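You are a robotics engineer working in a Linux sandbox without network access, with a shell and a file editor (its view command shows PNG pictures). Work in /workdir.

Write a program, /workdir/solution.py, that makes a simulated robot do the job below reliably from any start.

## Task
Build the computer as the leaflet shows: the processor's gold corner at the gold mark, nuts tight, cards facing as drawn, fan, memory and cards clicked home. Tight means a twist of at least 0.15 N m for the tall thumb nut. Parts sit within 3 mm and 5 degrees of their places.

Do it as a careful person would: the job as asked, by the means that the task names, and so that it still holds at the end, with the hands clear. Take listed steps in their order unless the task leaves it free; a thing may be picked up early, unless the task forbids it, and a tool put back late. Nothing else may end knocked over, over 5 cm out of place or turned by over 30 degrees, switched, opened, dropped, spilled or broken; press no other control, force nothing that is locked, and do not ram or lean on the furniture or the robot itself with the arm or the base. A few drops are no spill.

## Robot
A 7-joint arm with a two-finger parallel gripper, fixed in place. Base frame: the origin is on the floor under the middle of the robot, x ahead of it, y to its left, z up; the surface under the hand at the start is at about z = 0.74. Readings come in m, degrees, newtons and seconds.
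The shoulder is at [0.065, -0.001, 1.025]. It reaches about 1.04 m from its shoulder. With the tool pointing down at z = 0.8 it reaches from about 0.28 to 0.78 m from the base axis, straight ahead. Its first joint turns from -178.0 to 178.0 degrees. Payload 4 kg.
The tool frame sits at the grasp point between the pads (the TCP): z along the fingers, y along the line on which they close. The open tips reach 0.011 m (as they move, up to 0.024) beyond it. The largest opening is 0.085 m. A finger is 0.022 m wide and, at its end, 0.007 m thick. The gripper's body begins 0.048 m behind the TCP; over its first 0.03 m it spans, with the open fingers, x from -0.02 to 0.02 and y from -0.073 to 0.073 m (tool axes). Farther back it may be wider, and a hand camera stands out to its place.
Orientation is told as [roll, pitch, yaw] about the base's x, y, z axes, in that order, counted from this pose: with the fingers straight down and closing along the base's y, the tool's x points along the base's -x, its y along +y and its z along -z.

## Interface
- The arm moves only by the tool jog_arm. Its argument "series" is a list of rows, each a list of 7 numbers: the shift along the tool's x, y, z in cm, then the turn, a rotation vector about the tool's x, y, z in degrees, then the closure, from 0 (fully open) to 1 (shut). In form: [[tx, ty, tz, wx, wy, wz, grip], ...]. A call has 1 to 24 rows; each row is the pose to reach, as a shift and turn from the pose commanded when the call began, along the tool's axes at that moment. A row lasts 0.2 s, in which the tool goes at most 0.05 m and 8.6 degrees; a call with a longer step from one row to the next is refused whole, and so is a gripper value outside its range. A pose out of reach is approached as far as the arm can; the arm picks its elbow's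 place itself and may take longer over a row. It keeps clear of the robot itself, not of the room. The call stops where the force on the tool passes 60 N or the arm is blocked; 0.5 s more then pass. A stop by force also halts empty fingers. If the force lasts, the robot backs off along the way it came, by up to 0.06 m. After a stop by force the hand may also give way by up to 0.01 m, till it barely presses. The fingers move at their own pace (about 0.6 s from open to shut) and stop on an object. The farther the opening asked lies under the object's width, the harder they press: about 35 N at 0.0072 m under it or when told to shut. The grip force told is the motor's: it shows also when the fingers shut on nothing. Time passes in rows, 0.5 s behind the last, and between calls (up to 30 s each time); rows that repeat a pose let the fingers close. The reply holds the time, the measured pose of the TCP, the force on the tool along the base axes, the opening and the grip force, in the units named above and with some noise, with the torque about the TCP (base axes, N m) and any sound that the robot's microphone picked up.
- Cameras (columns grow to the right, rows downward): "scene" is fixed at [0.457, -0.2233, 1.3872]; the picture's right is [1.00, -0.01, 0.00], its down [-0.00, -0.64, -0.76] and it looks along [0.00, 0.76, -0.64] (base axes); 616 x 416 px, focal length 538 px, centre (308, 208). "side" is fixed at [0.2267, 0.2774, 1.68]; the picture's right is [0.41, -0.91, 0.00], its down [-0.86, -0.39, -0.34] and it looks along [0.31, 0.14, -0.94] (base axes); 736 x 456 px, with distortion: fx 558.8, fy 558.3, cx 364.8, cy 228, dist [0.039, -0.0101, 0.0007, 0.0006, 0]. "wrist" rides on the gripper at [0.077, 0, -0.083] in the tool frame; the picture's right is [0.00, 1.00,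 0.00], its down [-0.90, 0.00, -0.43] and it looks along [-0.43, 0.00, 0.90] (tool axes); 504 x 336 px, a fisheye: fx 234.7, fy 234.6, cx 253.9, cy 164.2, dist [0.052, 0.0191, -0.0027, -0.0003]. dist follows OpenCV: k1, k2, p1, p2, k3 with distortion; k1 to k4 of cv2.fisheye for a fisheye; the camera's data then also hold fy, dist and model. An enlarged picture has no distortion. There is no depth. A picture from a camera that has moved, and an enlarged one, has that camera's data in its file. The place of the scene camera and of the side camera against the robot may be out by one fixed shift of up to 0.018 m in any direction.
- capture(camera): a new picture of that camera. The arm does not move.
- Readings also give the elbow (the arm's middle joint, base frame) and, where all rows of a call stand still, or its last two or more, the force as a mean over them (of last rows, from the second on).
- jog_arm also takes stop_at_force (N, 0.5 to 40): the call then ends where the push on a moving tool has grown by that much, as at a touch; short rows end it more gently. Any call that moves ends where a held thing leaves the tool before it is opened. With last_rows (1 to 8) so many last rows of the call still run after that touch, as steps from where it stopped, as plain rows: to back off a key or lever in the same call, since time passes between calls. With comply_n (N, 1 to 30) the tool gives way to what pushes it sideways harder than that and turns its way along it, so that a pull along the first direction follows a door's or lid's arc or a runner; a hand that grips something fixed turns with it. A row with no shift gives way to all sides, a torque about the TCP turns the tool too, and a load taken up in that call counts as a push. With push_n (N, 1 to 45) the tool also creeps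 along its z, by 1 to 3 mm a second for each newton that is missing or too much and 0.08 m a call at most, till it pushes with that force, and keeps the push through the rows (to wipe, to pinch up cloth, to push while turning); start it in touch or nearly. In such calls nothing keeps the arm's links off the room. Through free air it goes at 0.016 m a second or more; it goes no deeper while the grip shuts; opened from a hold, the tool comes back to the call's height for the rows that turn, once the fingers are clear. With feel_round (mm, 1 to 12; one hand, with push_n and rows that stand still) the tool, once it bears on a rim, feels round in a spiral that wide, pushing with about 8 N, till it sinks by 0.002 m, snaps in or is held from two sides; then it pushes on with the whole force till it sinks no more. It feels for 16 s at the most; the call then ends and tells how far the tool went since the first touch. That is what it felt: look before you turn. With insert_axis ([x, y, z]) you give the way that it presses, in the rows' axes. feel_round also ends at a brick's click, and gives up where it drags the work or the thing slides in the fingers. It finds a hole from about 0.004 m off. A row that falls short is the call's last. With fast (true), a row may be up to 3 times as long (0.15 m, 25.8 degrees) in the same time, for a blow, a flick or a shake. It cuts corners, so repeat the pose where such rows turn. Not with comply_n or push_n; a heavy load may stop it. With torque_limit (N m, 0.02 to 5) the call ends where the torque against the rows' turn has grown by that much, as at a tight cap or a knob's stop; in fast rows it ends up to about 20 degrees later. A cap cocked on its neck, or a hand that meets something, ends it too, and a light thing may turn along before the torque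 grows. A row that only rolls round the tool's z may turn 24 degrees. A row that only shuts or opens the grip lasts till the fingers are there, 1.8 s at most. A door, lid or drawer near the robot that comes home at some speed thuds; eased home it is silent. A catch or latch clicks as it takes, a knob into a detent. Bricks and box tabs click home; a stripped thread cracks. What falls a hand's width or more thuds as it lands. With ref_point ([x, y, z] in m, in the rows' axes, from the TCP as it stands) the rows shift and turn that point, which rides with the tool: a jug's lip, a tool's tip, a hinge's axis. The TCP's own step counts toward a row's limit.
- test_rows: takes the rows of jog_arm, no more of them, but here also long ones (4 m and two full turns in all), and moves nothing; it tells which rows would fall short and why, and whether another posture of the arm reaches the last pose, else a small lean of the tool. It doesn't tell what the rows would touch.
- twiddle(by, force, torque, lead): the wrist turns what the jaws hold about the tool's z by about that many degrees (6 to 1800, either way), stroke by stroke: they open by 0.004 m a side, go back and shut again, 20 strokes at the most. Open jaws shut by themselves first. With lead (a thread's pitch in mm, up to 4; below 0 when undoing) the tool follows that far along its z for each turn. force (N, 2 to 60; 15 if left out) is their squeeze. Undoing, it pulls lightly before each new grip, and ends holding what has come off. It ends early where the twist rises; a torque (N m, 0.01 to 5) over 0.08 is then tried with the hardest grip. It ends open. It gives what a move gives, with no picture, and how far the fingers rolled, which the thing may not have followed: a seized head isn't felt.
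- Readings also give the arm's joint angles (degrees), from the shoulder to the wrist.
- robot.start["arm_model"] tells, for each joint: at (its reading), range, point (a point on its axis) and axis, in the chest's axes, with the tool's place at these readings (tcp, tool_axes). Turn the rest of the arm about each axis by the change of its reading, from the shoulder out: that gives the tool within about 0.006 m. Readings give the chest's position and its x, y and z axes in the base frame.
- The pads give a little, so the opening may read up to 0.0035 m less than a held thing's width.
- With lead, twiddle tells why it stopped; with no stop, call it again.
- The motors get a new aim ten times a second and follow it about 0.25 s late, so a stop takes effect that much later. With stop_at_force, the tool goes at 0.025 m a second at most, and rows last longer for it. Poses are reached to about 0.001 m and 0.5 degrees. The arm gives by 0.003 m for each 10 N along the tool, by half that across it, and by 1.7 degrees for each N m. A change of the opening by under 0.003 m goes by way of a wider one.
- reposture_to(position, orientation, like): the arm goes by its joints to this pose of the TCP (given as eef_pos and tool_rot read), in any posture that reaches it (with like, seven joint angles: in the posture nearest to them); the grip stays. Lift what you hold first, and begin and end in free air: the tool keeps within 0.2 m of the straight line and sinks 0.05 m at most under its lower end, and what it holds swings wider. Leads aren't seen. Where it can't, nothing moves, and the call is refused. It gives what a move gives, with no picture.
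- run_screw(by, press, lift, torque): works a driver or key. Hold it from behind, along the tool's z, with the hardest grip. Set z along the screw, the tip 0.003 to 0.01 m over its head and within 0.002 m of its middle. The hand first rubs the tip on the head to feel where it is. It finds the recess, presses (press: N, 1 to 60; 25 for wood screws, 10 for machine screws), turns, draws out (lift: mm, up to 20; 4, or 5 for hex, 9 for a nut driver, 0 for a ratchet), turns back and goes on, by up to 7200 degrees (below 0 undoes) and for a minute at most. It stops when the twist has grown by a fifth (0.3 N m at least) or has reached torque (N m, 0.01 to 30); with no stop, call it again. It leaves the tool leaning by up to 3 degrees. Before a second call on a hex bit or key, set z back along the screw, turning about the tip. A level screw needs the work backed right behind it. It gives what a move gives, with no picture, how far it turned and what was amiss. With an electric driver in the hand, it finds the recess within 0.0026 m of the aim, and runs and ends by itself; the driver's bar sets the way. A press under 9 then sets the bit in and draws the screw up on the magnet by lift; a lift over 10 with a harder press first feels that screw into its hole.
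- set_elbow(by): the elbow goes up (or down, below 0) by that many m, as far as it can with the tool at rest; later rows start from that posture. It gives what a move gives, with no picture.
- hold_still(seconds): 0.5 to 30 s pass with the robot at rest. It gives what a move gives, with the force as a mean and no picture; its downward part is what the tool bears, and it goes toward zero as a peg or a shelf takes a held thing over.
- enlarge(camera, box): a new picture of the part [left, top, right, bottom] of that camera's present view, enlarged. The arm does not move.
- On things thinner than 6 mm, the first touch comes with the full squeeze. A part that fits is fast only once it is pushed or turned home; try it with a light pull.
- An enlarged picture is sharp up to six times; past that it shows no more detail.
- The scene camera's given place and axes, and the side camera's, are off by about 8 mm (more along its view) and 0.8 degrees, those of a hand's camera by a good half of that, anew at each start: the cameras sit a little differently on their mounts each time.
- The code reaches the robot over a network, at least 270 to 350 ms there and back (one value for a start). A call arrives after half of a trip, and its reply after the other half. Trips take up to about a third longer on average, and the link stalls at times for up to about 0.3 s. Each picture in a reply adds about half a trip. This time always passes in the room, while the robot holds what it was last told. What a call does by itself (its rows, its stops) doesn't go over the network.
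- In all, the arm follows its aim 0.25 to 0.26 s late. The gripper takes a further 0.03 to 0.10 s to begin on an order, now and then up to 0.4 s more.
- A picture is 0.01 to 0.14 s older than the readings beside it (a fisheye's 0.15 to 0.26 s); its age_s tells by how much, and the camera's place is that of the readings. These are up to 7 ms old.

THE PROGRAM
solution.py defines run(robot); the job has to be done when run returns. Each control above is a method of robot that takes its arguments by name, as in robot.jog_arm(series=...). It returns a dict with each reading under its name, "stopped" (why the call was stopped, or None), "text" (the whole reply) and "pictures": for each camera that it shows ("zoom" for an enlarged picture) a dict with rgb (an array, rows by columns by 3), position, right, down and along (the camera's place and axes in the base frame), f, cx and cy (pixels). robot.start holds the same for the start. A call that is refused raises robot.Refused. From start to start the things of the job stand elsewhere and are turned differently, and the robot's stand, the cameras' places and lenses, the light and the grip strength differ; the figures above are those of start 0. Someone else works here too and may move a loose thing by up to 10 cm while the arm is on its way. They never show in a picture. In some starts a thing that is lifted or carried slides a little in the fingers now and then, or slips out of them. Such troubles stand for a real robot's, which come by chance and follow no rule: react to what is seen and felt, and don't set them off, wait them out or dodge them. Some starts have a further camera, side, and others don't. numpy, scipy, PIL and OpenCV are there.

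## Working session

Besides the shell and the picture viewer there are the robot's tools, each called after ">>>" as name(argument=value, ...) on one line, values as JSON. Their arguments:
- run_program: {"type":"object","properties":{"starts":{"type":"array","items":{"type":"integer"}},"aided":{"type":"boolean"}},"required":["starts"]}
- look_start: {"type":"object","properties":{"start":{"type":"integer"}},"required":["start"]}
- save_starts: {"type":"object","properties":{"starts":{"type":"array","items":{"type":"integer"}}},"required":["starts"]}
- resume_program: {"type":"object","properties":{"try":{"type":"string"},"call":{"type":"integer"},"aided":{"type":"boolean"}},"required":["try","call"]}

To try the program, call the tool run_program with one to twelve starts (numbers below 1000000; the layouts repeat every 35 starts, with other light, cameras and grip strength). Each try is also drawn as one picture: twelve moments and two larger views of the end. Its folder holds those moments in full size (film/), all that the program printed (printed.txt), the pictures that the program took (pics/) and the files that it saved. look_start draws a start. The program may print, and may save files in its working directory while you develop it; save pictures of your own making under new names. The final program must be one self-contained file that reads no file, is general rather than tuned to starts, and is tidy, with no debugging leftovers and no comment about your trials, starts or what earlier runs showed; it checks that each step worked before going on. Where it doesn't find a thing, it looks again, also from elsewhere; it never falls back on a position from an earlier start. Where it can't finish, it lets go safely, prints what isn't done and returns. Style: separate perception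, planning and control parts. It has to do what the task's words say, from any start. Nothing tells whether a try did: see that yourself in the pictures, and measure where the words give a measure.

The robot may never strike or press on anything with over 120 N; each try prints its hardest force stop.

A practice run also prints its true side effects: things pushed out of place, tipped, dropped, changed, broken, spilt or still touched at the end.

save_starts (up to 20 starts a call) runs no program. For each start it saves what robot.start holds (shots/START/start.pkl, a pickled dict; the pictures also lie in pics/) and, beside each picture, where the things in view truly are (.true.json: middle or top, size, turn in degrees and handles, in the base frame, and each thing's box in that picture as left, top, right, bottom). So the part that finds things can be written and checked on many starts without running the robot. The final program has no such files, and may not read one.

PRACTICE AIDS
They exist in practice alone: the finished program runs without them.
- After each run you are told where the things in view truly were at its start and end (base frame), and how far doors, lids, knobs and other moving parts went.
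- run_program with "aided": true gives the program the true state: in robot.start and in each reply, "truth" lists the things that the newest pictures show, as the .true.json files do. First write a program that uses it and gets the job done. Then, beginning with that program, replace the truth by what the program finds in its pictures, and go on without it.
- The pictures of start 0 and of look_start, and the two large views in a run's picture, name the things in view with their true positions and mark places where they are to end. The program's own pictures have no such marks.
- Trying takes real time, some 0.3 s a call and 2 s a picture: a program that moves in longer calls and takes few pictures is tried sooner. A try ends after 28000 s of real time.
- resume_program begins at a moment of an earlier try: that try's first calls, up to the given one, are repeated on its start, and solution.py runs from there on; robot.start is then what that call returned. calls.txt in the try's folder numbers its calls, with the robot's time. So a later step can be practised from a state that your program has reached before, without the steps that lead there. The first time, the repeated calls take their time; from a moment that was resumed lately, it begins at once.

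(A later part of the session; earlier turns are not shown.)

```bash
cd /workdir; ls; ls src dev exp; wc -l src/*; ls runs | tail -30
```

```text
__pycache__
build.py
dev
exp
mont.py
pics
runs
shots
solution.py
src
start0
v
dev:
__pycache__
arm.py
ba.py
cal0.npy
data.py
dims.py
drops.py
ex.py
fits.pkl
geo.py
he0.npy
hooks.py
hsv.pkl
inhand.pkl
lay.py
m0.py
parts.py
poses.npy
red151.pkl
sh.py
show.py
sink0.npy
src_019
src_023
src_025
src_026
src_028
sub.py
t1.py
t10.py
t11.py
t12.py
t13.py
t14.py
t15.py
t16.py
t17.py
t18.py
t19.py
t2.py
t20.py
t21.py
t22.py
t23.py
t3.py
t30.py
t31.py
t32.py
t33.py
t34.py
t35.py
t36.py
t37.py
t38.py
t39.py
t4.py
t40.py
t41.py
t42.py
t43.py
t44.py
t45.py
t46.py
t47.py
t48.py
t49.py
t5.py
t50.py
t51.py
t6.py
t7.py
t8.py
t9.py

exp:
goon.py
mix.py
old
push.py
smoke.py

src:
__pycache__
a_geometry.py
b_kit.py
c_fit.py
d1_board.py
d2_parts.py
e2_grips.py
e_plan.py
f_arm.py
g_job.py
      0 src/__pycache__
    205 src/a_geometry.py
    179 src/b_kit.py
    161 src/c_fit.py
     84 src/d1_board.py
    201 src/d2_parts.py
    296 src/e2_grips.py
    100 src/e_plan.py
    108 src/f_arm.py
    480 src/g_job.py
   1814 total
027_start3
027_start4
028_start140
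028_start143
028_start145
028_start147
028_start151
028_start156
028_start163
028_start164
028_start166
028_start167
028_start169
028_start173
029_start140
029_start143
029_start156
029_start163
030_start143
030_start156
030_start163
030_start173
030_start174
030_start175
030_start176
030_start177
030_start178
030_start179
030_start180
030_start181wc: src/__pycache__: Is a directory
```

```bash
cd /workdir; cat src/g_job.py
```

```text
from d2_parts import *
from e2_grips import *
from f_arm import *
#>>

class Scout:
    """Takes the hand's camera round the bench and keeps the bench up to date."""
    TILES = ((200, 45), (190, -115), (-20, -130), (-240, -105), (-240, 50))
    FAR_TILES = ((-390, 70), (-390, -110), (-100, 110), (0, 10), (110, 130), (330, 50), (330, -110))

    def __init__(self, robot, arm):
        self.robot, self.arm, self.eye, self.bench = robot, arm, Eye(robot, arm), None

    def view(self, target, radius, distance, roll, slant=0., aside=0.):
        tool = viewpoint(self.arm.reach, self.eye.mount, target, distance, roll, self.bench.ceiling, slant, aside)
        self.arm.move(tool, opening=WIDEST)
        return self.eye.look(target, radius)

    def views(self, target, radius, distance):
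        """Slanted views from three sides."""
        rolls = (-100, 0, 100) if self.arm.joints[6] < 0 else (100, 0, -100)
        return [self.view(target, radius, distance, roll, -15) for roll in rolls]

    def tile_views(self, tiles):
        return [view for x, y in tiles for view in self.views(apply(self.bench.mat, [x, y, 15]), 135, 270)]

    def screened(self, views):
        """The views with everything in them that the bench knows of."""
        bench = self.bench
        return [view.screened(bench.floors(), -.5).screened(bench.fixtures(), 1).screened(bench.parts, 2.5)
                for view in views]

    def find_board(self, spin):
        """Spots the board from afar, then measures it and the camera's mounting from close by.

        Returns the processor's place on the board, as the gold mark shows it.
        """
        scene = View(self.robot.capture(camera='scene')['pictures']['scene'])
        self.bench = Bench(spot_board(scene, (0, 0, 750), 750, range(-180, 180, 4), 4)[1])
        self.arm.straighten()
        views = [self.view(apply(self.bench.board, [0, 0, SLOT_TOP]), 170, 300, 130 - spin)]
        board = spot_board(views[0], self.bench.board[:3, 3], 70, yaw_of(self.bench.board) + np.arange(-8, 9, 2), 3)[1]
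        views += [self.view(apply(board, [0, 0, SLOT_TOP]), 125, distance, roll + spin * np.sign(-roll), *stand)
                  for distance, roll, *stand in ((230, 100, 10, 100), (190, 60, -25, 0), (230, 1, 10, -100),
                                                 (150, -40, 0, 0), (230, -85, -20, 100), (190, -125, 15, -60))]
        board, self.eye.correction = calibrate(views, board)
        self.bench = Bench(board)
        return inv(board) @ gold_mark(views, board @ raised(SOCKET, BOARD_TOP))

    def track_board(self, views, others=(), start=None):
        """Follows the shifts that pushing gives the board. Returns whether it shows where it should."""
        bench = self.bench
        views = [view.screened([*bench.parts, *others], 1) for view in views]
        board, _, support = adjust(views, BOARD, bench.board if start is None else start, (1, 1, 0, 0, 0, .2), (8, 5, 3, 2))
        note('board', gap(bench.board, board)[[0, 1, 5]], support)  #dev
        if support > .55:
            bench.shift_board(board)
        return support > .55

    def find_board_again(self):
        board = self.bench.board
        views = self.views(apply(board, [0, 0, SLOT_TOP]), 170, 300)
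        if not self.track_board(views):
            self.track_board(views, start=spot_board(views[1], board[:3, 3], 120, yaw_of(board) + np.arange(-30, 31), 2)[1])

    def survey(self, wanted):
        """Looks over the mat and around it for the parts."""
        bench = self.bench
        views, doubtful = self.screened(self.tile_views(self.TILES)), []
        for kind in sorted(wanted, key=lambda kind: kind is NUT):
            part = sight(views, kind, bench.ground(), BENCH_AREA)
            note('survey', kind.name, bench.on_mat(part.middle), part.merit, tilt_of(part.pose))  #dev
            if part.merit > POSSIBLE / 2:
                (bench.add if part.merit > LIKELY else doubtful.append)(part)
                views = [view.screened([part], 3) for view in views]
        for guess in doubtful:
            if part := self.measure(guess):
                bench.add(part)

    def measure(self, guess, again=True):
        """The part that shows from close by about where the guess is, or None."""
        bench, kind = self.bench, guess.kind
        views = self.screened(self.views(guess.middle, kind.shape.radius + 18, 190))
        area, ground = bench.on_mat(guess.middle) + [[-20], [20]], bench.ground()
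        part = search(views, kind, ground, [*scatter(kind, ground, area, 10000), [guess.pose]])
        note('measure', kind.name, part.merit, part.middle - guess.middle, tilt_of(part.pose), part.middle[2] - kind.shape.size[2] / 2 - bench.level)  #dev
        if part.merit < POSSIBLE:
            return None
        if again and norm(part.middle - guess.middle) > 14:
            return self.measure(part, False)
        part = settle(views, part, bench.level)
        if kind is SINK:
            part.pose = along_fins(views, part.pose)
        elif kind is NUT:
            way = np.cross(UP, part.pose[:3, 2]) if tilt_of(part.pose) > 5 else bench.board[:3, 1]
            part.pose = part.pose @ turn('z', np.degrees(np.arctan2(*(way @ part.pose[:3, 1::-1]))) - 90)
        check(part)  #dev
        return part

    def seek(self, kind, tiles):
        """A part of this kind that the bench doesn't know of, around these places on the mat, or None."""
        views = self.screened(self.tile_views(tiles))
        area = np.clip([np.min(tiles, 0) - 130, np.max(tiles, 0) + 130], *BENCH_AREA)
        for _ in range(3):
            guess = sight(views, kind, self.bench.ground(), area)
            note('seek', kind.name, self.bench.on_mat(guess.middle), guess.merit, tilt_of(guess.pose))  #dev
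            if guess.merit < POSSIBLE / 2:
                return None
            if part := self.measure(guess):
                return part
            views = [view.screened([guess], 3) for view in views]
        return None

    def find(self, kind):
        """A loose part of this kind, freshly measured: the one last in hand, or the nearest to the board."""
        bench, part = self.bench, None
        loose = [part for part in bench.parts if part.kind is kind and not part.seated]
        if loose:
            guess = min(loose, key=lambda part: (not part.handled, norm(bench.on_mat(part.middle))))
            bench.parts.remove(guess)
            part = guess.merit and self.measure(guess) or self.seek(kind, [bench.on_mat(guess.middle)])
        part = part or self.seek(kind, (*self.TILES, (0, 10))) or self.seek(kind, self.FAR_TILES)
        if not part:
            raise Setback(f'the {kind.name} is nowhere to be seen')
        part.handled = True
        bench.add(part)
        return part

    def confirm(self, part):
        """Checks by sight that the part is in its seat; if it isn't, it counts as loose again."""
        bench, kind = self.bench, part.kind
        views = self.views(part.middle, kind.shape.radius + 30, 190)
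        self.track_board(views)
        bench.parts.remove(part)
        jitter = RANDOM.normal(size=(2000, 6)) * [1, 1, 1, 2, 2, 2] * RANDOM.random((2000, 1)) * 3
        views = self.screened(views)
        seen = search(views, kind, bench.ground(), [part.pose @ about(kind.shape.middle, nudge(jitter))])
        seen = max(seen, polish(views, kind, part.pose, FREE / 4), key=lambda match: match.merit)
        if kind is SINK:
            seen.pose = along_fins(views, seen.pose)
        off, angle = kind.misfit(part.pose, seen.pose)
        note('confirm', kind.name, off, angle, seen.merit)  #dev
        fastened = kind is NUT or SEATINGS[kind].push
        shows, placed = seen.merit > POSSIBLE, norm(off) < (3 if fastened else 1.6) and angle < (6 if fastened else 3)
        if shows and placed or fastened and seen.merit < SURE:
            bench.parts.append(part)
            return
        bench.parts.append(replace(seen if shows else part, seated=False, handled=True))
        raise Setback(f'the {kind.name} does not show in its place')


class Hand:
    """Takes, carries and fits parts."""
    TAPS = [(0, 0), *((r * np.cos(a), r * np.sin(a)) for r, count in ((1.4, 6), (2.7, 11))
                      for a in np.arange(count) * 4 * np.pi / count * (1 if count % 2 else .5))]
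    PUSHES = [(0, 0), (2.5, 0), (-2.5, 0), (0, 2), (0, -2), (5, 0), (-5, 0)]
    HOME_PUSH, PITCH = 42, .8
    TWISTS = [(.25, 2.5), (.25, 0), (.25, -1), (.21, -1), (.19, -1), (.18, -1)]  # N m, and the next grip's height

    def __init__(self, arm, scout):
        self.arm, self.scout, self.bench = arm, scout, scout.bench
        self.load = None  # the transfer under way
        self.width = self.squeeze = 0.  # the opening and the force with which its part is held

    @property
    def carried(self):
        return self.arm.pose @ self.load.held

    def lift(self, height):
        """Rises straight up to this height of the tool, gently at first."""
        arm = self.arm
        rise = height - arm.aim[2, 3]
        if rise > 1:
            arm.move(raised(arm.aim, min(20, rise)), step=4, stop_at_force=12)
        if rise > 21:
            arm.move(arm.reach.drawn_in(raised(arm.aim, height - arm.aim[2, 3])), step=20)

    def clear_height(self, tool):
        """The height at which the empty hand, turned like this, is over everything."""
        return tool[2, 3] + self.bench.ceiling - lowest(tool, self.arm.opening)

    def rise(self):
        self.lift(self.clear_height(self.arm.aim))

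    def carrying_height(self, tool):
        """The height at which hand and load pass over everything on the way to the pose."""
        arm, load, relief = self.arm, self.load, self.bench.relief()
        way = np.array([arm.aim, *arm.reach.line(arm.aim, tool, arm.joints[6], 10)[0]])
        cloud = np.r_[hand_shape(round(arm.opening)).skin, apply(load.held, load.part.shape.skin)]
        room = np.minimum(relief.room(way, cloud, 12) - 15, apply(way, cloud)[..., 2].min(1) - self.bench.level - 50)
        return (way[:, 2, 3] - room).max()

    def travel(self, tool, opening=None):
        """Comes down to the pose from above. A load is carried low."""
        arm = self.arm
        height = self.carrying_height(tool) if self.load else max(map(self.clear_height, (arm.aim, tool)))
        self.lift(height if self.load else self.clear_height(arm.aim))
        arm.move(arm.reach.drawn_in(raised(tool, max(0., height - tool[2, 3]))), opening=opening, step=25 if self.load else 40)
        return arm.follow([arm.reach.leaned(tool)], step=5, stop_at_force=6)

    def take(self, transfer):
        arm, part, pinch = self.arm, transfer.part, transfer.pinch
        tool = part.pose @ inv(transfer.held)
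        way_up = unit(UP - tool[2, 1] * tool[:3, 1])
        top = apply(part.pose, part.shape.corners)[:, 2].max()
        if self.travel(shift(*(way_up * (top + 10 - lowest(tool, pinch.width)))) @ tool, pinch.opening):
            raise Setback(f'the hand met something over the {part.kind.name}')
        view = self.scout.eye.look(part.middle, part.shape.radius + 12)
        view = view.screened([*self.bench.fixtures(), *(other for other in self.bench.parts if other is not part)], 1)
        seen, _, support = adjust([view], part.shape, part.pose, 1.5 * abs(1 - abs(part.pose[2, [0, 1, 2, 0, 1, 2]])) * [1, 1, 1, 0, 0, 0])
        note('hover', gap(part.pose, seen)[:3], support, polish([view], part.kind, part.pose, np.zeros(6)).merit)  #dev
        in_sight = len(view.edges(part.shape, part.pose, 15)[0]) > 30
        if in_sight and (support < .35 or norm(gap(part.pose, seen)[:3]) > 2.5):
            raise Setback(f'the {part.kind.name} has moved')
        arm.follow([tool], step=2, stop_at_force=5)
        off = gap(tool, arm.pose)
        if abs(off[:3]).max() > 2.5:
            raise Setback(f'the fingers met something beside the {part.kind.name}')
        arm.grip(0)
        note('grip', off, gap(tool, arm.pose), arm.opening, arm.reply['gripper_force'], arm.force)  #dev
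        if abs(arm.opening - pinch.width) > 3:
            arm.grip(pinch.opening)
            raise Setback(f'the fingers did not close on the {part.kind.name}')
        transfer.held = inv(nudge(gap(tool, arm.pose) * [1, 0, 1, 0, 1, 0])) @ transfer.held
        self.load, self.width, self.squeeze = transfer, arm.opening, arm.reply['gripper_force']
        self.bench.parts.remove(part)

    def holds(self):
        return self.load is not None and self.arm.opening > self.width - max(2.5, self.width / 3)

    def tool_at(self, height, aside=(0, 0)):
        """The tool's pose that has the load this high over its goal, and this far aside."""
        load = self.load
        pose = raised(load.goal.pose @ shift(*np.r_[aside, 0] @ (turn('z', -yaw_of(load.goal.pose)) @ load.goal.pose)[:3, :3]), height)
        return self.arm.reach.leaned(pose @ inv(load.held), apply(pose, load.part.kind.foot))

    def height(self):
        """How far over its goal the load is, if it hasn't slid in the fingers."""
        middle = self.load.part.shape.middle
        return (apply(self.carried, middle) - apply(self.load.goal.pose, middle))[2]

    def bring(self):
        """Carries the load over its goal, and checks there where the board is."""
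        arm, load, bench = self.arm, self.load, self.bench
        if self.travel(self.tool_at(load.goal.fit.hover + 4)):
            arm.move(raised(arm.aim, 6), step=2)
        if not self.holds():
            raise Setback(f'the {load.part.kind.name} is no longer in the fingers')
        if load.goal.is_seat:
            seat = inv(bench.board) @ load.goal.pose
            view = self.scout.eye.look(apply(load.goal.pose, load.part.kind.foot), 90)
            self.scout.track_board([view], [Thing(load.part.shape, self.carried)])
            load.goal.pose = bench.board @ seat

    def tap(self, aside, start):
        """Lowers the load from the start's height till it rests on something; returns how high that is."""
        arm = self.arm
        if start is not None:
            arm.follow([self.tool_at(start, aside)], step=1, stop_at_force=6)
        arm.follow([self.tool_at(-5, aside)], step=.5, stop_at_force=3.5)
        note('tap', np.array(aside), gap(self.load.goal.pose, self.carried), arm.force)  #dev
        return self.height()

    def comes_up(self, height):
        """Tries to lift the load by this much with a light pull; returns whether it came."""
        stuck = self.arm.follow([raised(self.arm.aim, height)], step=1, stop_at_force=7)
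        if stuck:
            self.arm.ease()
        return not stuck

    def put(self):
        """Brings the load into its goal by feel: it taps around till it drops in, or pushes till it clicks."""
        arm, load, fit = self.arm, self.load, self.load.goal.fit
        off, angle = load.part.kind.misfit(load.goal.pose, self.carried)
        in_place = (fit.push or load.part.kind is NUT) and norm(off[:2]) < 1.5 and off[2] < 6.5 and angle < 4
        if not in_place:
            self.bring()
        arm.sounds, heights = '', {}
        start = None if in_place else max(fit.hover - 1.5, self.height() - 5.5)
        fingers_bear = -self.bench.relief().room(self.tool_at(0)[None], hand_shape(round(self.width)).skin, 0)[0]
        for aside in self.PUSHES if fit.push else self.TAPS:
            if heights and max(heights.values()) - min(heights.values()) > fit.rim:
                aside = min(heights, key=heights.get)
            heights[aside] = height = self.tap(aside, start)
            if height > fit.hover + 16 or not self.holds():
                break
            if fit.push:
                arm.press(min(fit.push, self.squeeze - 2))
                if 'snap' in arm.sounds or self.height() < height - 2:
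                    return
            elif height < max(fit.caught, fingers_bear + .8, max(heights.values()) - fit.rim):
                return
            start = max(fit.hover - 2, max(heights.values()) + 3)
            if not self.comes_up(start - self.height()) and fit.push:
                return
        raise Setback(f'the {load.part.kind.name} does not go into its place')

    def press_home(self, part):
        """Presses the part, which stands in its seat, down with the shut finger tips."""
        arm = self.arm
        tip = [-11 * np.clip(arm.aim[2, 0] / .07, -1, 1), 0, tip_depth(0)]
        on_top = shift(*apply(part.pose, part.kind.foot * [1, 1, 0]) - apply(arm.aim, tip)) @ arm.aim
        arm.move(raised(arm.aim, on_top[2, 3] + 12 - arm.aim[2, 3]), step=4)
        arm.move(raised(on_top, 12), opening=0, step=4)
        arm.grip(0)
        arm.follow([raised(on_top, -3)], step=.5, stop_at_force=3.5)
        note('touch', gap(on_top, arm.pose))  #dev
        arm.press(self.HOME_PUSH)

    def shove(self, part, start, end):
        """Pushes the part along with the shut fingers."""
        arm = self.arm
        if self.travel(start, 0):
            raise Setback(f'the hand met something beside the {part.kind.name}')
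        arm.follow([end], step=2, stop_at_force=8)
        part.pose = shift(*(arm.pose - start)[:2, 3]) @ part.pose
        arm.follow([shift(*3 * unit((start - end)[:3, 3])) @ arm.aim], step=2)
        self.rise()

    def tighten(self):
        """Runs the nut that the fingers hold down its stud until it is tight."""
        arm, load = self.arm, self.load
        on_stud = load.goal.pose @ load.pinch.stance(0, 0)
        self.let_go(False)
        for twist, height in self.TWISTS:
            stopped = arm.command('twiddle', by=1080, force=15, torque=twist, lead=self.PITCH)
            note('twiddle', (arm.pose[:3, 3] - on_stud[:3, 3]), tilt_of(arm.pose), arm.reply['fingers rolled'], stopped)  #dev
            arm.grip(self.width + 8)
            felt = re.search(r'([\d.]+) N m', stopped or '')
            if stopped and ('torque asked for' in stopped or felt and float(felt[1]) >= .18):
                return
            if stopped:
                break
            arm.move(arm.reach.leaned(arm.reach.facing(on_stud[:3, 3] + height * UP, arm.joints[6])), step=2)
        raise Setback('the nut does not come tight')

    def let_go(self, open_fingers=True):
        """Leaves the load where it is."""
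        load = self.load
        self.bench.parts.append(replace(load.part, pose=self.carried, merit=load.part.merit * self.holds()))
        self.load = None
        if open_fingers:
            self.arm.grip(load.release)

    def deliver(self, transfer):
        """Takes the part to its goal, fastens it there if that is its seat, and withdraws."""
        self.take(transfer)
        practice(self)  #dev
        self.put()
        if transfer.goal.is_seat and transfer.part.kind is NUT:
            self.tighten()
        else:
            self.let_go()
        part = self.bench.parts[-1]
        part.pose, part.seated = transfer.goal.pose, transfer.goal.is_seat
        if transfer.goal.fit.push and 'snap' not in self.arm.sounds:
            self.press_home(part)
        self.rise()

    def withdraw(self):
        """Gets the hand empty and clear after a setback. What it holds goes back to where it came from."""
        arm, load = self.arm, self.load
        arm.ease()
        if self.holds() and norm(gap(load.part.pose, self.carried)[:3]) > 4:
            load.goal = Place(load.part.pose, IN_HOLDER if self.bench.on_stand(load.part) else IN_THE_OPEN)
            with suppress(Setback):
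                self.put()
            with suppress(Setback):
                arm.follow([raised(arm.aim, -60)], step=1, stop_at_force=3)
        if self.load:
            self.let_go(self.holds())
        arm.follow([arm.reach.drawn_in(raised(arm.aim, max(0, self.clear_height(arm.aim) - arm.aim[2, 3])))], step=4)
        arm.straighten()


# ----------------------------------------------------------------- the job

def card_seats(kind, colour):
    return [(kind, shift(x, y, SLOT_TOP - 5) @ turn('z', 90 * (width > length)) @ shift(*-kind.foot))
            for x, y, length, width in SLOTS[colour][0]]


def leaflet_steps(mark):
    """The parts in the leaflet's order, each with its seat on the board."""
    memory = sorted(card_seats(MEMORY, 'white'), key=lambda step: (step[1][0, 3] > 0, abs(step[1][0, 3])))
    return [(PROCESSOR, raised(mark, 26.5 - BOARD_TOP)), (SINK, raised(SOCKET, 29.5)),
            *((NUT, raised(STUDS[k], 72.2)) for k in (0, 2, 1, 3)), (FAN, raised(SOCKET, 68.5)), *memory,
            *card_seats(RED, 'red'), *card_seats(BLUE, 'blue'),
            *card_seats(YELLOW, 'yellow'), *card_seats(PURPLE, 'purple')]


class Builder:
    """Fits the parts one by one, and tries again after setbacks."""

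    def __init__(self, scout, hand):
        self.scout, self.hand, self.bench, self.troubled = scout, hand, scout.bench, False

    def free_spots(self, planner):
        """A few empty places on the mat where the planner's part would be handy."""
        bench, radius = self.bench, min(planner.part.shape.radius + 5, 36)
        low, high = MAT.corners.min(0)[:2] + radius, MAT.corners.max(0)[:2] - radius
        places = lattice((*low, 0), (*high, 0), 15)
        places = places[planner.relief.at(places, int(radius)) == 0]
        room = sum(planner.relief.at(places, margin) <= 0 for margin in (30, 45, 60, 75))
        places = apply(bench.mat, places)
        places = places[np.argsort(abs(norm((places - planner.reach.shoulder)[:, :2], axis=1) - 500) / 60 - room)]
        views, spots = self.scout.tile_views([bench.on_mat(places[0])]) if len(places) else [], []
        for place in places:
            if all(norm(place - spot) > 40 for spot in spots) and looks_empty(views, place, radius):
                spots.append(place)
        note('spots', [bench.on_mat(s) for s in spots[:3]])  #dev
        return spots[:3]

    def advance(self, kind, seat, variety):
        """Brings a part of this kind one move nearer to the seat."""
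        bench, hand = self.bench, self.hand
        planner = Planner(hand.arm.reach, bench, self.scout.find(kind), variety)
        transfer = (planner.first_move(planner.stages(bench.board @ seat, []))
                    or planner.first_move(planner.stages(bench.board @ seat, self.free_spots(planner))))
        if not transfer:
            if stroke := planner.shove():
                note('shove', bench.on_mat(stroke[0][:3, 3]), bench.on_mat(stroke[1][:3, 3]))  #dev
                hand.shove(planner.part, *stroke)
            raise Setback(f'the fingers have no room at the {kind.name}')
        note('plan', PINCHES[kind].index(transfer.pinch), 'lean', 180 - tilt_of(transfer.part.pose @ inv(transfer.held)), 180 - tilt_of(transfer.goal.pose @ inv(transfer.held)), 'to', bench.on_mat(transfer.goal.pose[:3, 3]), tilt_of(transfer.goal.pose), 'area', transfer.pinch.grasp(inv(transfer.held)[None])[0])  #dev
        hand.deliver(transfer)

    def install(self, kind, seat):
        """Sees to it that a part of this kind is in the seat. Returns whether it is."""
        note('==', kind.name)  #dev
        setbacks = 0
        for _ in range(24):
            try:
                if part := self.bench.occupant(kind, seat):
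                    self.scout.confirm(part)
                    return True
                self.advance(kind, seat, 10. * setbacks)
            except Setback as setback:
                print(f'Setback with the {kind.name}: {setback}.')
                note('SETBACK', setback)  #dev
                setbacks, self.troubled = setbacks + 1, True
                with suppress(Setback):
                    self.hand.withdraw()
                    if setbacks % 2 == 0:
                        self.scout.find_board_again()
                if setbacks == 9:
                    break
        if WATCH.get('go on'): note('FAILED', kind.name); return True  #dev
        return False

    def build(self, steps):
        """Takes the steps in order and, after any setback, checks the clicked parts again. Returns those not done."""
        for done, step in enumerate(steps):
            if not self.install(*step):
                return steps[done:]
        return [(kind, seat) for kind, seat in steps
                if self.troubled and SEATINGS[kind].push and not self.install(kind, seat)]


def run(robot):
    robot = watch(robot)  #dev
    arm = Arm(robot)
    scout = Scout(robot, arm)
    WATCH.update(scout=scout, arm=arm)  #dev
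    for spin in (0, 20, 40, 10, 30):
        try:
            steps = leaflet_steps(scout.find_board(spin))
            scout.survey([kind for kind, _ in steps])
            break
        except Setback as setback:
            print(f'Setback while looking round: {setback}.')
    else:
        print('Nothing is done: the board could not be made out.')
        return
    builder = Builder(scout, Hand(arm, scout))
    WATCH.update(hand=builder.hand)  #dev
    steps = choose(steps)  #dev
    left = builder.build(steps)
    WATCH['save']()  #dev
    print('Not done: ' + ', '.join(kind.name for kind, _ in left) if left else 'The computer is built.')
```

```bash
cd /workdir; cat src/a_geometry.py src/b_kit.py
```

```text
"""Builds the computer that the leaflet shows.

Lengths are in mm and angles in degrees. Poses are 4 x 4 matrices in the
robot's base frame. The file has five parts: geometry, the kit's shapes,
perception, planning and control; the job itself is at the end.
"""
import re
from contextlib import suppress
from copy import copy
from dataclasses import dataclass, replace
from functools import cache, cached_property, lru_cache, partial
from itertools import chain, islice, product

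import cv2
import numpy as np
from scipy.optimize import least_squares
from scipy.spatial.transform import Rotation


class Setback(Exception):
    """A step did not work as expected; it may be tried again."""


# ---------------------------------------------------------------- geometry

UP = np.array([0., 0., 1.])
norm = np.linalg.norm


def unit(v):
    return v / (norm(v, axis=-1, keepdims=True) + 1e-12)


def wrap(angle, period=360):
    return (angle + period / 2) % period - period / 2


def frame(place=(0, 0, 0), axes=np.eye(3)):
    pose = np.zeros((*np.shape(place)[:-1], 4, 4))
    pose[..., :3, :3], pose[..., :3, 3], pose[..., 3, 3] = axes, place, 1
    return pose


def shift(x=0., y=0., z=0.):
    return frame((x, y, z))


def nudge(step):
    """The pose of a shift and a rotation vector, or the poses of many; the inverse of gap."""
    step = np.asarray(step, float)
    return frame(step[..., :3], Rotation.from_rotvec(step[..., 3:6], degrees=True).as_matrix())


def turn(axis, angle):
    return nudge(np.multiply.outer(angle, np.eye(6)[3 + 'xyz'.index(axis)]))


def inv(pose):
    return frame(-pose[:3, :3].T @ pose[:3, 3], pose[:3, :3].T)


def apply(pose, points):
    """The points as the pose places them, or as each of many poses does."""
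    place = pose[:, None, :3, 3] if pose.ndim > 2 else pose[:3, 3]
    return np.asarray(points, float) @ pose[..., :3, :3].swapaxes(-1, -2) + place


def about(pivot, motion):
    """The motion, made about this point instead of the origin."""
    return shift(*pivot) @ motion @ shift(*-np.asarray(pivot))


def gap(a, b):
    """Shift and rotation vector from pose a to pose b, in the axes of a."""
    d = inv(a) @ b
    return np.r_[d[:3, 3], Rotation.from_matrix(d[:3, :3]).as_rotvec(degrees=True)]


def raised(pose, height):
    return shift(z=height) @ pose


def yaw_of(pose):
    return np.degrees(np.arctan2(pose[1, 0], pose[0, 0]))


def tilt_of(pose):
    return np.degrees(np.arccos(np.clip(pose[2, 2], -1, 1)))


def lattice(low, high, step):
    """Points that fill the box between two corners, at most a step apart."""
    axes = [np.linspace(a, b, int(np.ceil((b - a) / step)) + 1) for a, b in zip(low, high)]
    return np.stack(np.meshgrid(*axes), -1).reshape(-1, len(axes))


class Solid:
    """A convex prism along z, with the edges and the paint that a camera can make out.

    edges names them: t(op), b(ottom), s(ides). The sides of a smooth solid show only
    as its outline; rounding is the radius of the edges. A flat one is a mere marking.
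    """

    def __init__(self, outline, z0, z1, paint=None, edges='tbs', smooth=False, rounding=0., flat=False):
        here = np.array(outline, float)
        count, there = len(here), np.roll(here, -1, 0)
        way = unit(there - here)
        side, up = np.c_[way[:, 1], -way[:, 0], np.zeros(count)], np.tile(UP, (count, 1))
        low, high = np.c_[here, np.full(count, z0)], np.c_[here, np.full(count, z1)]
        kinds = {'t': (high, np.roll(high, -1, 0), up, side, True),
                 'b': (low, np.roll(low, -1, 0), -up, side, True),
                 's': (low, high, side, np.roll(side, 1, 0), not smooth)}
        self.edges = [(*kinds[k][:4], np.full(count, kinds[k][4]), np.full(count, rounding * kinds[k][4]))
                      for k in edges]
        self.normals = np.r_[side, [UP, -UP]]
        self.levels = np.r_[(side * low).sum(1), z1, -z0]
        self.corners, self.paint, self.flat = np.r_[low, high], paint, flat

    def entry(self, eyes, rays, grown=0.):
        """After how many of its lengths each ray enters the solid; infinite if it misses."""
        room = self.levels + grown - eyes @ self.normals.T
        rate = rays @ self.normals.T
        reach = room / np.where(rate == 0, 1e-12, rate)
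        enter, leave = np.where(rate < 0, reach, 0).max(-1), np.where(rate >= 0, reach, np.inf).min(-1)
        return np.where(enter < leave, enter, np.inf)

    def distance(self, points):
        """A lower bound of the distance to each point; negative inside."""
        return (points @ self.normals.T - self.levels).max(-1)

    @cached_property
    def skin(self):
        """Points all over the solid's bounding box."""
        low, high = self.corners.min(0), self.corners.max(0)
        points = lattice(low, high, max(3, (high - low).max() / 20))
        return points[((points == low) | (points == high)).any(1)]


def box(x0, x1, y0, y1, z0, z1, paint=None, **options):
    x0, x1, y0, y1 = *sorted((x0, x1)), *sorted((y0, y1))
    return Solid([(x0, y0), (x1, y0), (x1, y1), (x0, y1)], z0, z1, paint, **options)


def slab(x, y, length, width, z0, z1, paint=None, **options):
    return box(x - length / 2, x + length / 2, y - width / 2, y + width / 2, z0, z1, paint, **options)


def cylinder(x, y, radius, z0, z1, paint=None, facets=32, **options):
    a = np.arange(facets) * 2 * np.pi / facets
    return Solid(np.c_[x + radius * np.cos(a), y + radius * np.sin(a)], z0, z1, paint, smooth=True, **options)


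def ring(x, y, radius, z, facets=24):
    return cylinder(x, y, radius, z - .1, z, facets=facets, edges='t', flat=True)


class Shape:
    """Solids together, with their edges cut into sample points."""

    def __init__(self, solids, step=1.):
        self.solids, self.step = solids, step
        self.bodies = [solid for solid in solids if not solid.flat]
        self.corners = np.concatenate([solid.corners for solid in self.bodies])
        self.size = np.ptp(self.corners, axis=0)
        self.middle = self.corners.min(0) + self.size / 2
        self.radius = norm(self.corners - self.middle, axis=1).max()

    @cached_property
    def skin(self):
        return np.concatenate([solid.skin for solid in self.bodies])

    @cached_property
    def edges(self):
        """For each edge point: its place and direction, its two faces, whether it is sharp, and its rounding."""
        start, end, *rest = (np.concatenate(column) for column in zip(*(e for s in self.solids for e in s.edges)))
        counts = np.maximum(1, norm(end - start, axis=1) // self.step).astype(int)
        edge = np.repeat(np.arange(len(counts)), counts)
        share = np.concatenate([(np.arange(n) + .5) / n for n in counts])
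        return start[edge] + (end - start)[edge] * share[:, None], unit(end - start)[edge], *(r[edge] for r in rest)

    def seen_from(self, eye):
        """The edge points that show from there, their directions, and how much each counts."""
        points, ways, face1, face2, sharp, rounding = self.edges
        sight = eye - points
        front1, front2 = (face1 * sight).sum(1) > 0, (face2 * sight).sum(1) > 0
        shown = (front1 != front2) | (front1 & front2 & sharp)
        for solid in self.bodies:
            shown[shown] = solid.entry(eye, -sight[shown], -.05) > 1
        outline, corner = (front1 != front2)[shown], (face1 + face2)[shown]
        broadside = np.cross(ways[shown], unit(sight[shown]))
        across = unit(broadside) * np.sign((broadside * corner).sum(1))[:, None]
        bulge = np.where(outline[:, None], across, unit(corner)) - corner
        return (points[shown] + rounding[shown, None] * bulge, ways[shown],
                np.where(outline, 1, .6) * norm(broadside, axis=1))


@dataclass(eq=False)
class Thing:
    """A shape somewhere."""
    shape: Shape
    pose: np.ndarray

    @property
    def middle(self):
        return apply(self.pose, self.shape.middle)
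from a_geometry import *
#>>

# --------------------------------------------------------- the kit's shapes
# The board's frame lies under its middle, x along the card slots and y towards the socket.
# A part's frame lies in the middle of its top (the heat sink's: of its plate), a card's front is -y.

@dataclass(frozen=True)
class Paint:
    """A colour as ranges of hue, saturation and value, and how much an area of it tells."""
    hue: tuple = (0, 360)
    saturation: tuple = (0, 1)
    value: tuple = (.1, 1)
    worth: float = 1.


GOLD, MARK = Paint((30, 75), (.22, 1), (.25, 1), 3), Paint((36, 62), (.45, 1), worth=3)
WHITE = Paint(saturation=(0, .25), value=(.45, 1))
DARK = Paint(value=(0, .33), saturation=(0, .5))
COPPER, ORANGE = Paint((5, 29), (.42, 1), worth=.5), Paint((5, 33), (.55, 1))

CORNERS = ((-1, -1), (1, -1), (1, 1), (-1, 1))
TABLE_TOP, BOARD_TOP, SLOT_TOP, STUD_TOP, HOLDER_TOP, PEDESTAL_TOP = -11., 18.2, 24.5, 37., 6.5, 10.
SOCKET = shift(0, 32)
STUDS = [SOCKET @ shift(36 * i, 36 * j) for i, j in CORNERS]
SLOTS = {  # colour: (x, y, length in x, length in y) of each slot, and its red, green and blue
    'white': ([(x, 32, 7.85, 70.4) for x in (-66, -90, 66, 90)], (190, 185, 165)),
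    'red': ([(-40, -38, 76.3, 7.85)], (150, 25, 35)),
    'yellow': ([(-62, -72, 32.4, 7.85)], (170, 135, 30)),
    'blue': ([(66, -38, 24.3, 7.85)], (30, 70, 140)),
    'purple': ([(66, -72, 28.3, 7.85)], (80, 40, 120))}
SOCKETS = Shape([slab(0, 32, 46.7, 46.7, BOARD_TOP, 22.9, edges='t'),
                 *(slab(*slot, BOARD_TOP, SLOT_TOP, edges='t') for slots, _ in SLOTS.values() for slot in slots)], 2.)
BOARD = Shape([*SOCKETS.solids, slab(0, 0, 199.6, 175.6, 16.6, BOARD_TOP, edges='t'),
               slab(0, 0, 214.8, 189.8, 0, 10, edges='')], 2.)
FITTINGS = Shape([slab(0, 81, 46, 7, BOARD_TOP, 28),
                  *(cylinder(*stud[:2, 3], radius, BOARD_TOP, top, facets=8)
                    for stud in STUDS for radius, top in ((3, STUD_TOP), (6, 26.5)))])
MAT = Shape([box(-280, 268, -190, 115, TABLE_TOP, 0, edges='t')], 4.)
BENCH_AREA = np.array([(-480, -215), (380, 200)])
BEHIND_MAT = shift(0, 150, TABLE_TOP) @ turn('x', -17)  # room is left there for the leaflet, which leans back
LEAFLET = Shape([box(-250, 300, 0, 150, 0, 340)])


@dataclass(eq=False)
class Kind:
    """A kind of part."""
    name: str
    shape: Shape
    symmetry: float  # the least turn about z after which it is the same
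    stand: Shape = None  # what it comes on, in its own frame
    contacts: Solid = None  # a card's tongue

    @property
    def height(self):
        return -self.shape.corners[:, 2].min()

    @property
    def perch(self):
        """How high its stand keeps it over the mat."""
        return -self.stand.corners[:, 2].min() - self.height if self.stand else 0.

    @cached_property
    def as_delivered(self):
        """A card with its holder; any other part by itself."""
        return replace(self, shape=Shape(self.shape.solids + self.stand.solids)) if self.contacts else self

    @property
    def foot(self):
        """The middle of its lower end."""
        return np.array([self.contacts.corners[:, 0].mean() if self.contacts else 0, 0, -self.height])

    def misfit(self, place, pose):
        """The shift and the angle by which the part at this pose is off from the place."""
        off, middle = inv(place) @ pose, self.shape.middle
        yaw = wrap(yaw_of(off), self.symmetry) if self.symmetry else 0
        return apply(off, middle) - middle, np.hypot(tilt_of(off), yaw)


def card(name, paint, size, contacts, holder, fronts=(), marks=(), middle=0., rounding=0.):
    length, thickness, height = size
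    tongue = slab(middle, 0, contacts, 1.6, -height - 5, -height, GOLD, edges='bs')
    solids = [slab(0, 0, length, thickness, -height, 0, paint, rounding=rounding), tongue,
              *(box(x0, x1, y, -thickness / 2, z0, z1, paint, rounding=r) for x0, x1, y, z0, z1, r in fronts),
              *(box(x0, x1, y - .1, y, z0, z1, mark, edges='', flat=True) for x0, x1, y, z0, z1, mark in marks)]
    return Kind(name, Shape(solids), 360 if marks or fronts else 180,
                Shape([slab(middle, 0, *holder, -height - HOLDER_TOP, -height, DARK, rounding=.6)]), tongue)


PROCESSOR = Kind('processor', Shape([
    slab(0, 0, 37.4, 37.4, -6.1, 0, rounding=.5),
    Solid([(-15.9, -4.8), (-4.8, -15.9), (15.9, -15.9), (15.9, 15.9), (-15.9, 15.9)], 0, .1, WHITE, 't', flat=True),
    Solid([(-18.7, -18.7), (-2, -18.7), (-18.7, -2)], 0, .2, MARK, edges='', flat=True)]), 360,
    Shape([slab(0, 0, 20, 20, -6.1 - PEDESTAL_TOP, -6.1)]))
SINK = Kind('heat sink', Shape([slab(0, 0, 85.5, 85.5, -3, 0, COPPER), slab(0, 0, 49.6, 50, 0, 24, edges='t'),
                                *(ring(36 * i, 36 * j, 3.4, 0, 16) for i, j in CORNERS)], 1.5), 180)
NUT = Kind('thumb nut', Shape([cylinder(0, 0, 11.1, -11.8, 0), cylinder(0, 0, 4.9, -28, -11.8, edges='s'),
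                               cylinder(0, 0, 6.1, -42.7, -28)]), 0, Shape([slab(0, 0, 4, 4, -42.7, -34.7)]))
FAN = Kind('fan', Shape([slab(0, 0, 50.1, 50.1, -15, 0, ORANGE, rounding=2.2), ring(0, 0, 22.9, 0, 48),
                         cylinder(0, 0, 22, 0, .1, DARK, edges='', flat=True)]), 90)
MEMORY = card('memory module', Paint((162, 208), (.5, 1)), (67.7, 6, 25.5), 63, (77.2, 14.3), rounding=.9)
BLUE = card('blue flash drive', Paint((213, 232), (.45, 1)), (28, 8, 38.1), 17, (41, 24.3),
            marks=[(-10.2, 10.2, -4, -21.5, -5, WHITE)], rounding=.9)
RED = card('red graphics card', Paint((-45, 8), (.3, 1)), (109.7, 1.6, 52), 69, (93, 24.3),
           [(-45.9, 49.9, -11.8, -52, -2.2, 1.8)], [(x - 18, x + 18, -11.8, -43, -7, DARK) for x in (-25, 25)], -6)
PURPLE = card('purple radio card', Paint((238, 295), (.3, 1)), (29.8, 1.6, 32), 21, (45, 24.3),
              [(-8, 8, -4.8, -15, -3.1, .5), (-13, 13, -4.8, -32, -17.5, 0)], [(-8, 8, -4.8, -15, -3.1, None)])
YELLOW = card('yellow sound card', Paint((29, 58), (.5, 1)), (79.8, 1.6, 40), 25, (49, 24.3),
              [(-25.8, 33.2, -4.8, -21.7, -2.4, .3), (-34.5, 34.5, -6.8, -39.2, -26.7, 0)], middle=-12)


@dataclass(eq=False)
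class Part:
    """A part where it was last seen; merit tells how well it matched."""
    kind: Kind
    pose: np.ndarray
    merit: float = 1.
    seated: bool = False
    handled: bool = False

    @property
    def shape(self):
        return self.kind.shape

    @property
    def middle(self):
        return apply(self.pose, self.shape.middle)


# The hand, in the tool's frame.
FLIP = frame(axes=np.diag([-1., 1., -1.]))
WIDEST = 85.3


def tip_depth(opening):
    """How far the finger tips reach beyond the tool's point."""
    return np.interp(opening, [0, 8.6, 21, 34, 42, 51, 68, 85], [24.3, 24.6, 24.4, 23.5, 22.6, 20.9, 17.1, 11.1])


@cache
def hand_shape(opening):
    """The hand with its camera, which is the last solid."""
    tip, half = tip_depth(opening), opening / 2
    solids = [box(-38, 38, -45, 45, -260, -75), box(-20, 20, -73, 73, -80, -48)]
    for side in (-1, 1):
        solids += [box(-11, 11, side * half, side * (half + 7.5), tip - 38, tip),
                   box(-9, 9, side * half, side * (half + 13), tip - 38, tip - 6),
                   box(-15, 15, side * half, side * (half + 25), tip - 45, tip - 28),
                   box(-20, 20, side * (half - 8), side * (half / 2 + 46), -60, tip - 45)]
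    return Shape([*solids, box(30, 97, -22, 22, -125, -70)])


class Relief:
    """How high the things stand over each mm of the bench, in the mat's frame."""
    CORNER, CELLS = np.array([-600, -400]), np.array([1200, 800])

    def __init__(self, mat, things, heights=np.full(CELLS[::-1], TABLE_TOP, 'f4')):
        self.mat, self.heights, self.spread = mat, heights.copy(), {}
        for thing in things:
            pose = inv(mat) @ thing.pose
            for solid in thing.shape.bodies:
                cells = apply(pose, solid.corners)[:, :2] - self.CORNER
                low, high = (np.clip(c, 0, self.CELLS).astype(int) for c in (cells.min(0), cells.max(0) + 2))
                x, y = np.meshgrid(*map(np.arange, low + self.CORNER, high + self.CORNER))
                drop = solid.entry(apply(inv(pose), np.dstack([x, y, np.full(x.shape, 500)])), -pose[2, :3])
                patch = self.heights[low[1]:high[1], low[0]:high[0]]
                np.maximum(patch, 500 - drop, out=patch)

    def at(self, points, margin=0):
        """The greatest height within the margin of each point of the mat's frame."""
        if margin not in self.spread:
            self.spread[margin] = cv2.dilate(self.heights, np.ones((2 * margin + 1,) * 2, 'u1'))
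        column, row = (np.clip(points[..., k] - self.CORNER[k] + .5, 0, self.CELLS[k] - 1).astype('i4') for k in (0, 1))
        return self.spread[margin].take(row * self.CELLS[0] + column)

    def room(self, poses, points, margin):
        """For each pose of a cloud of points, how far it could sink before it came down on something."""
        points = apply(inv(self.mat) @ poses, points)
        return (points[..., 2] - self.at(points, margin)).min(-1, initial=np.inf)
```

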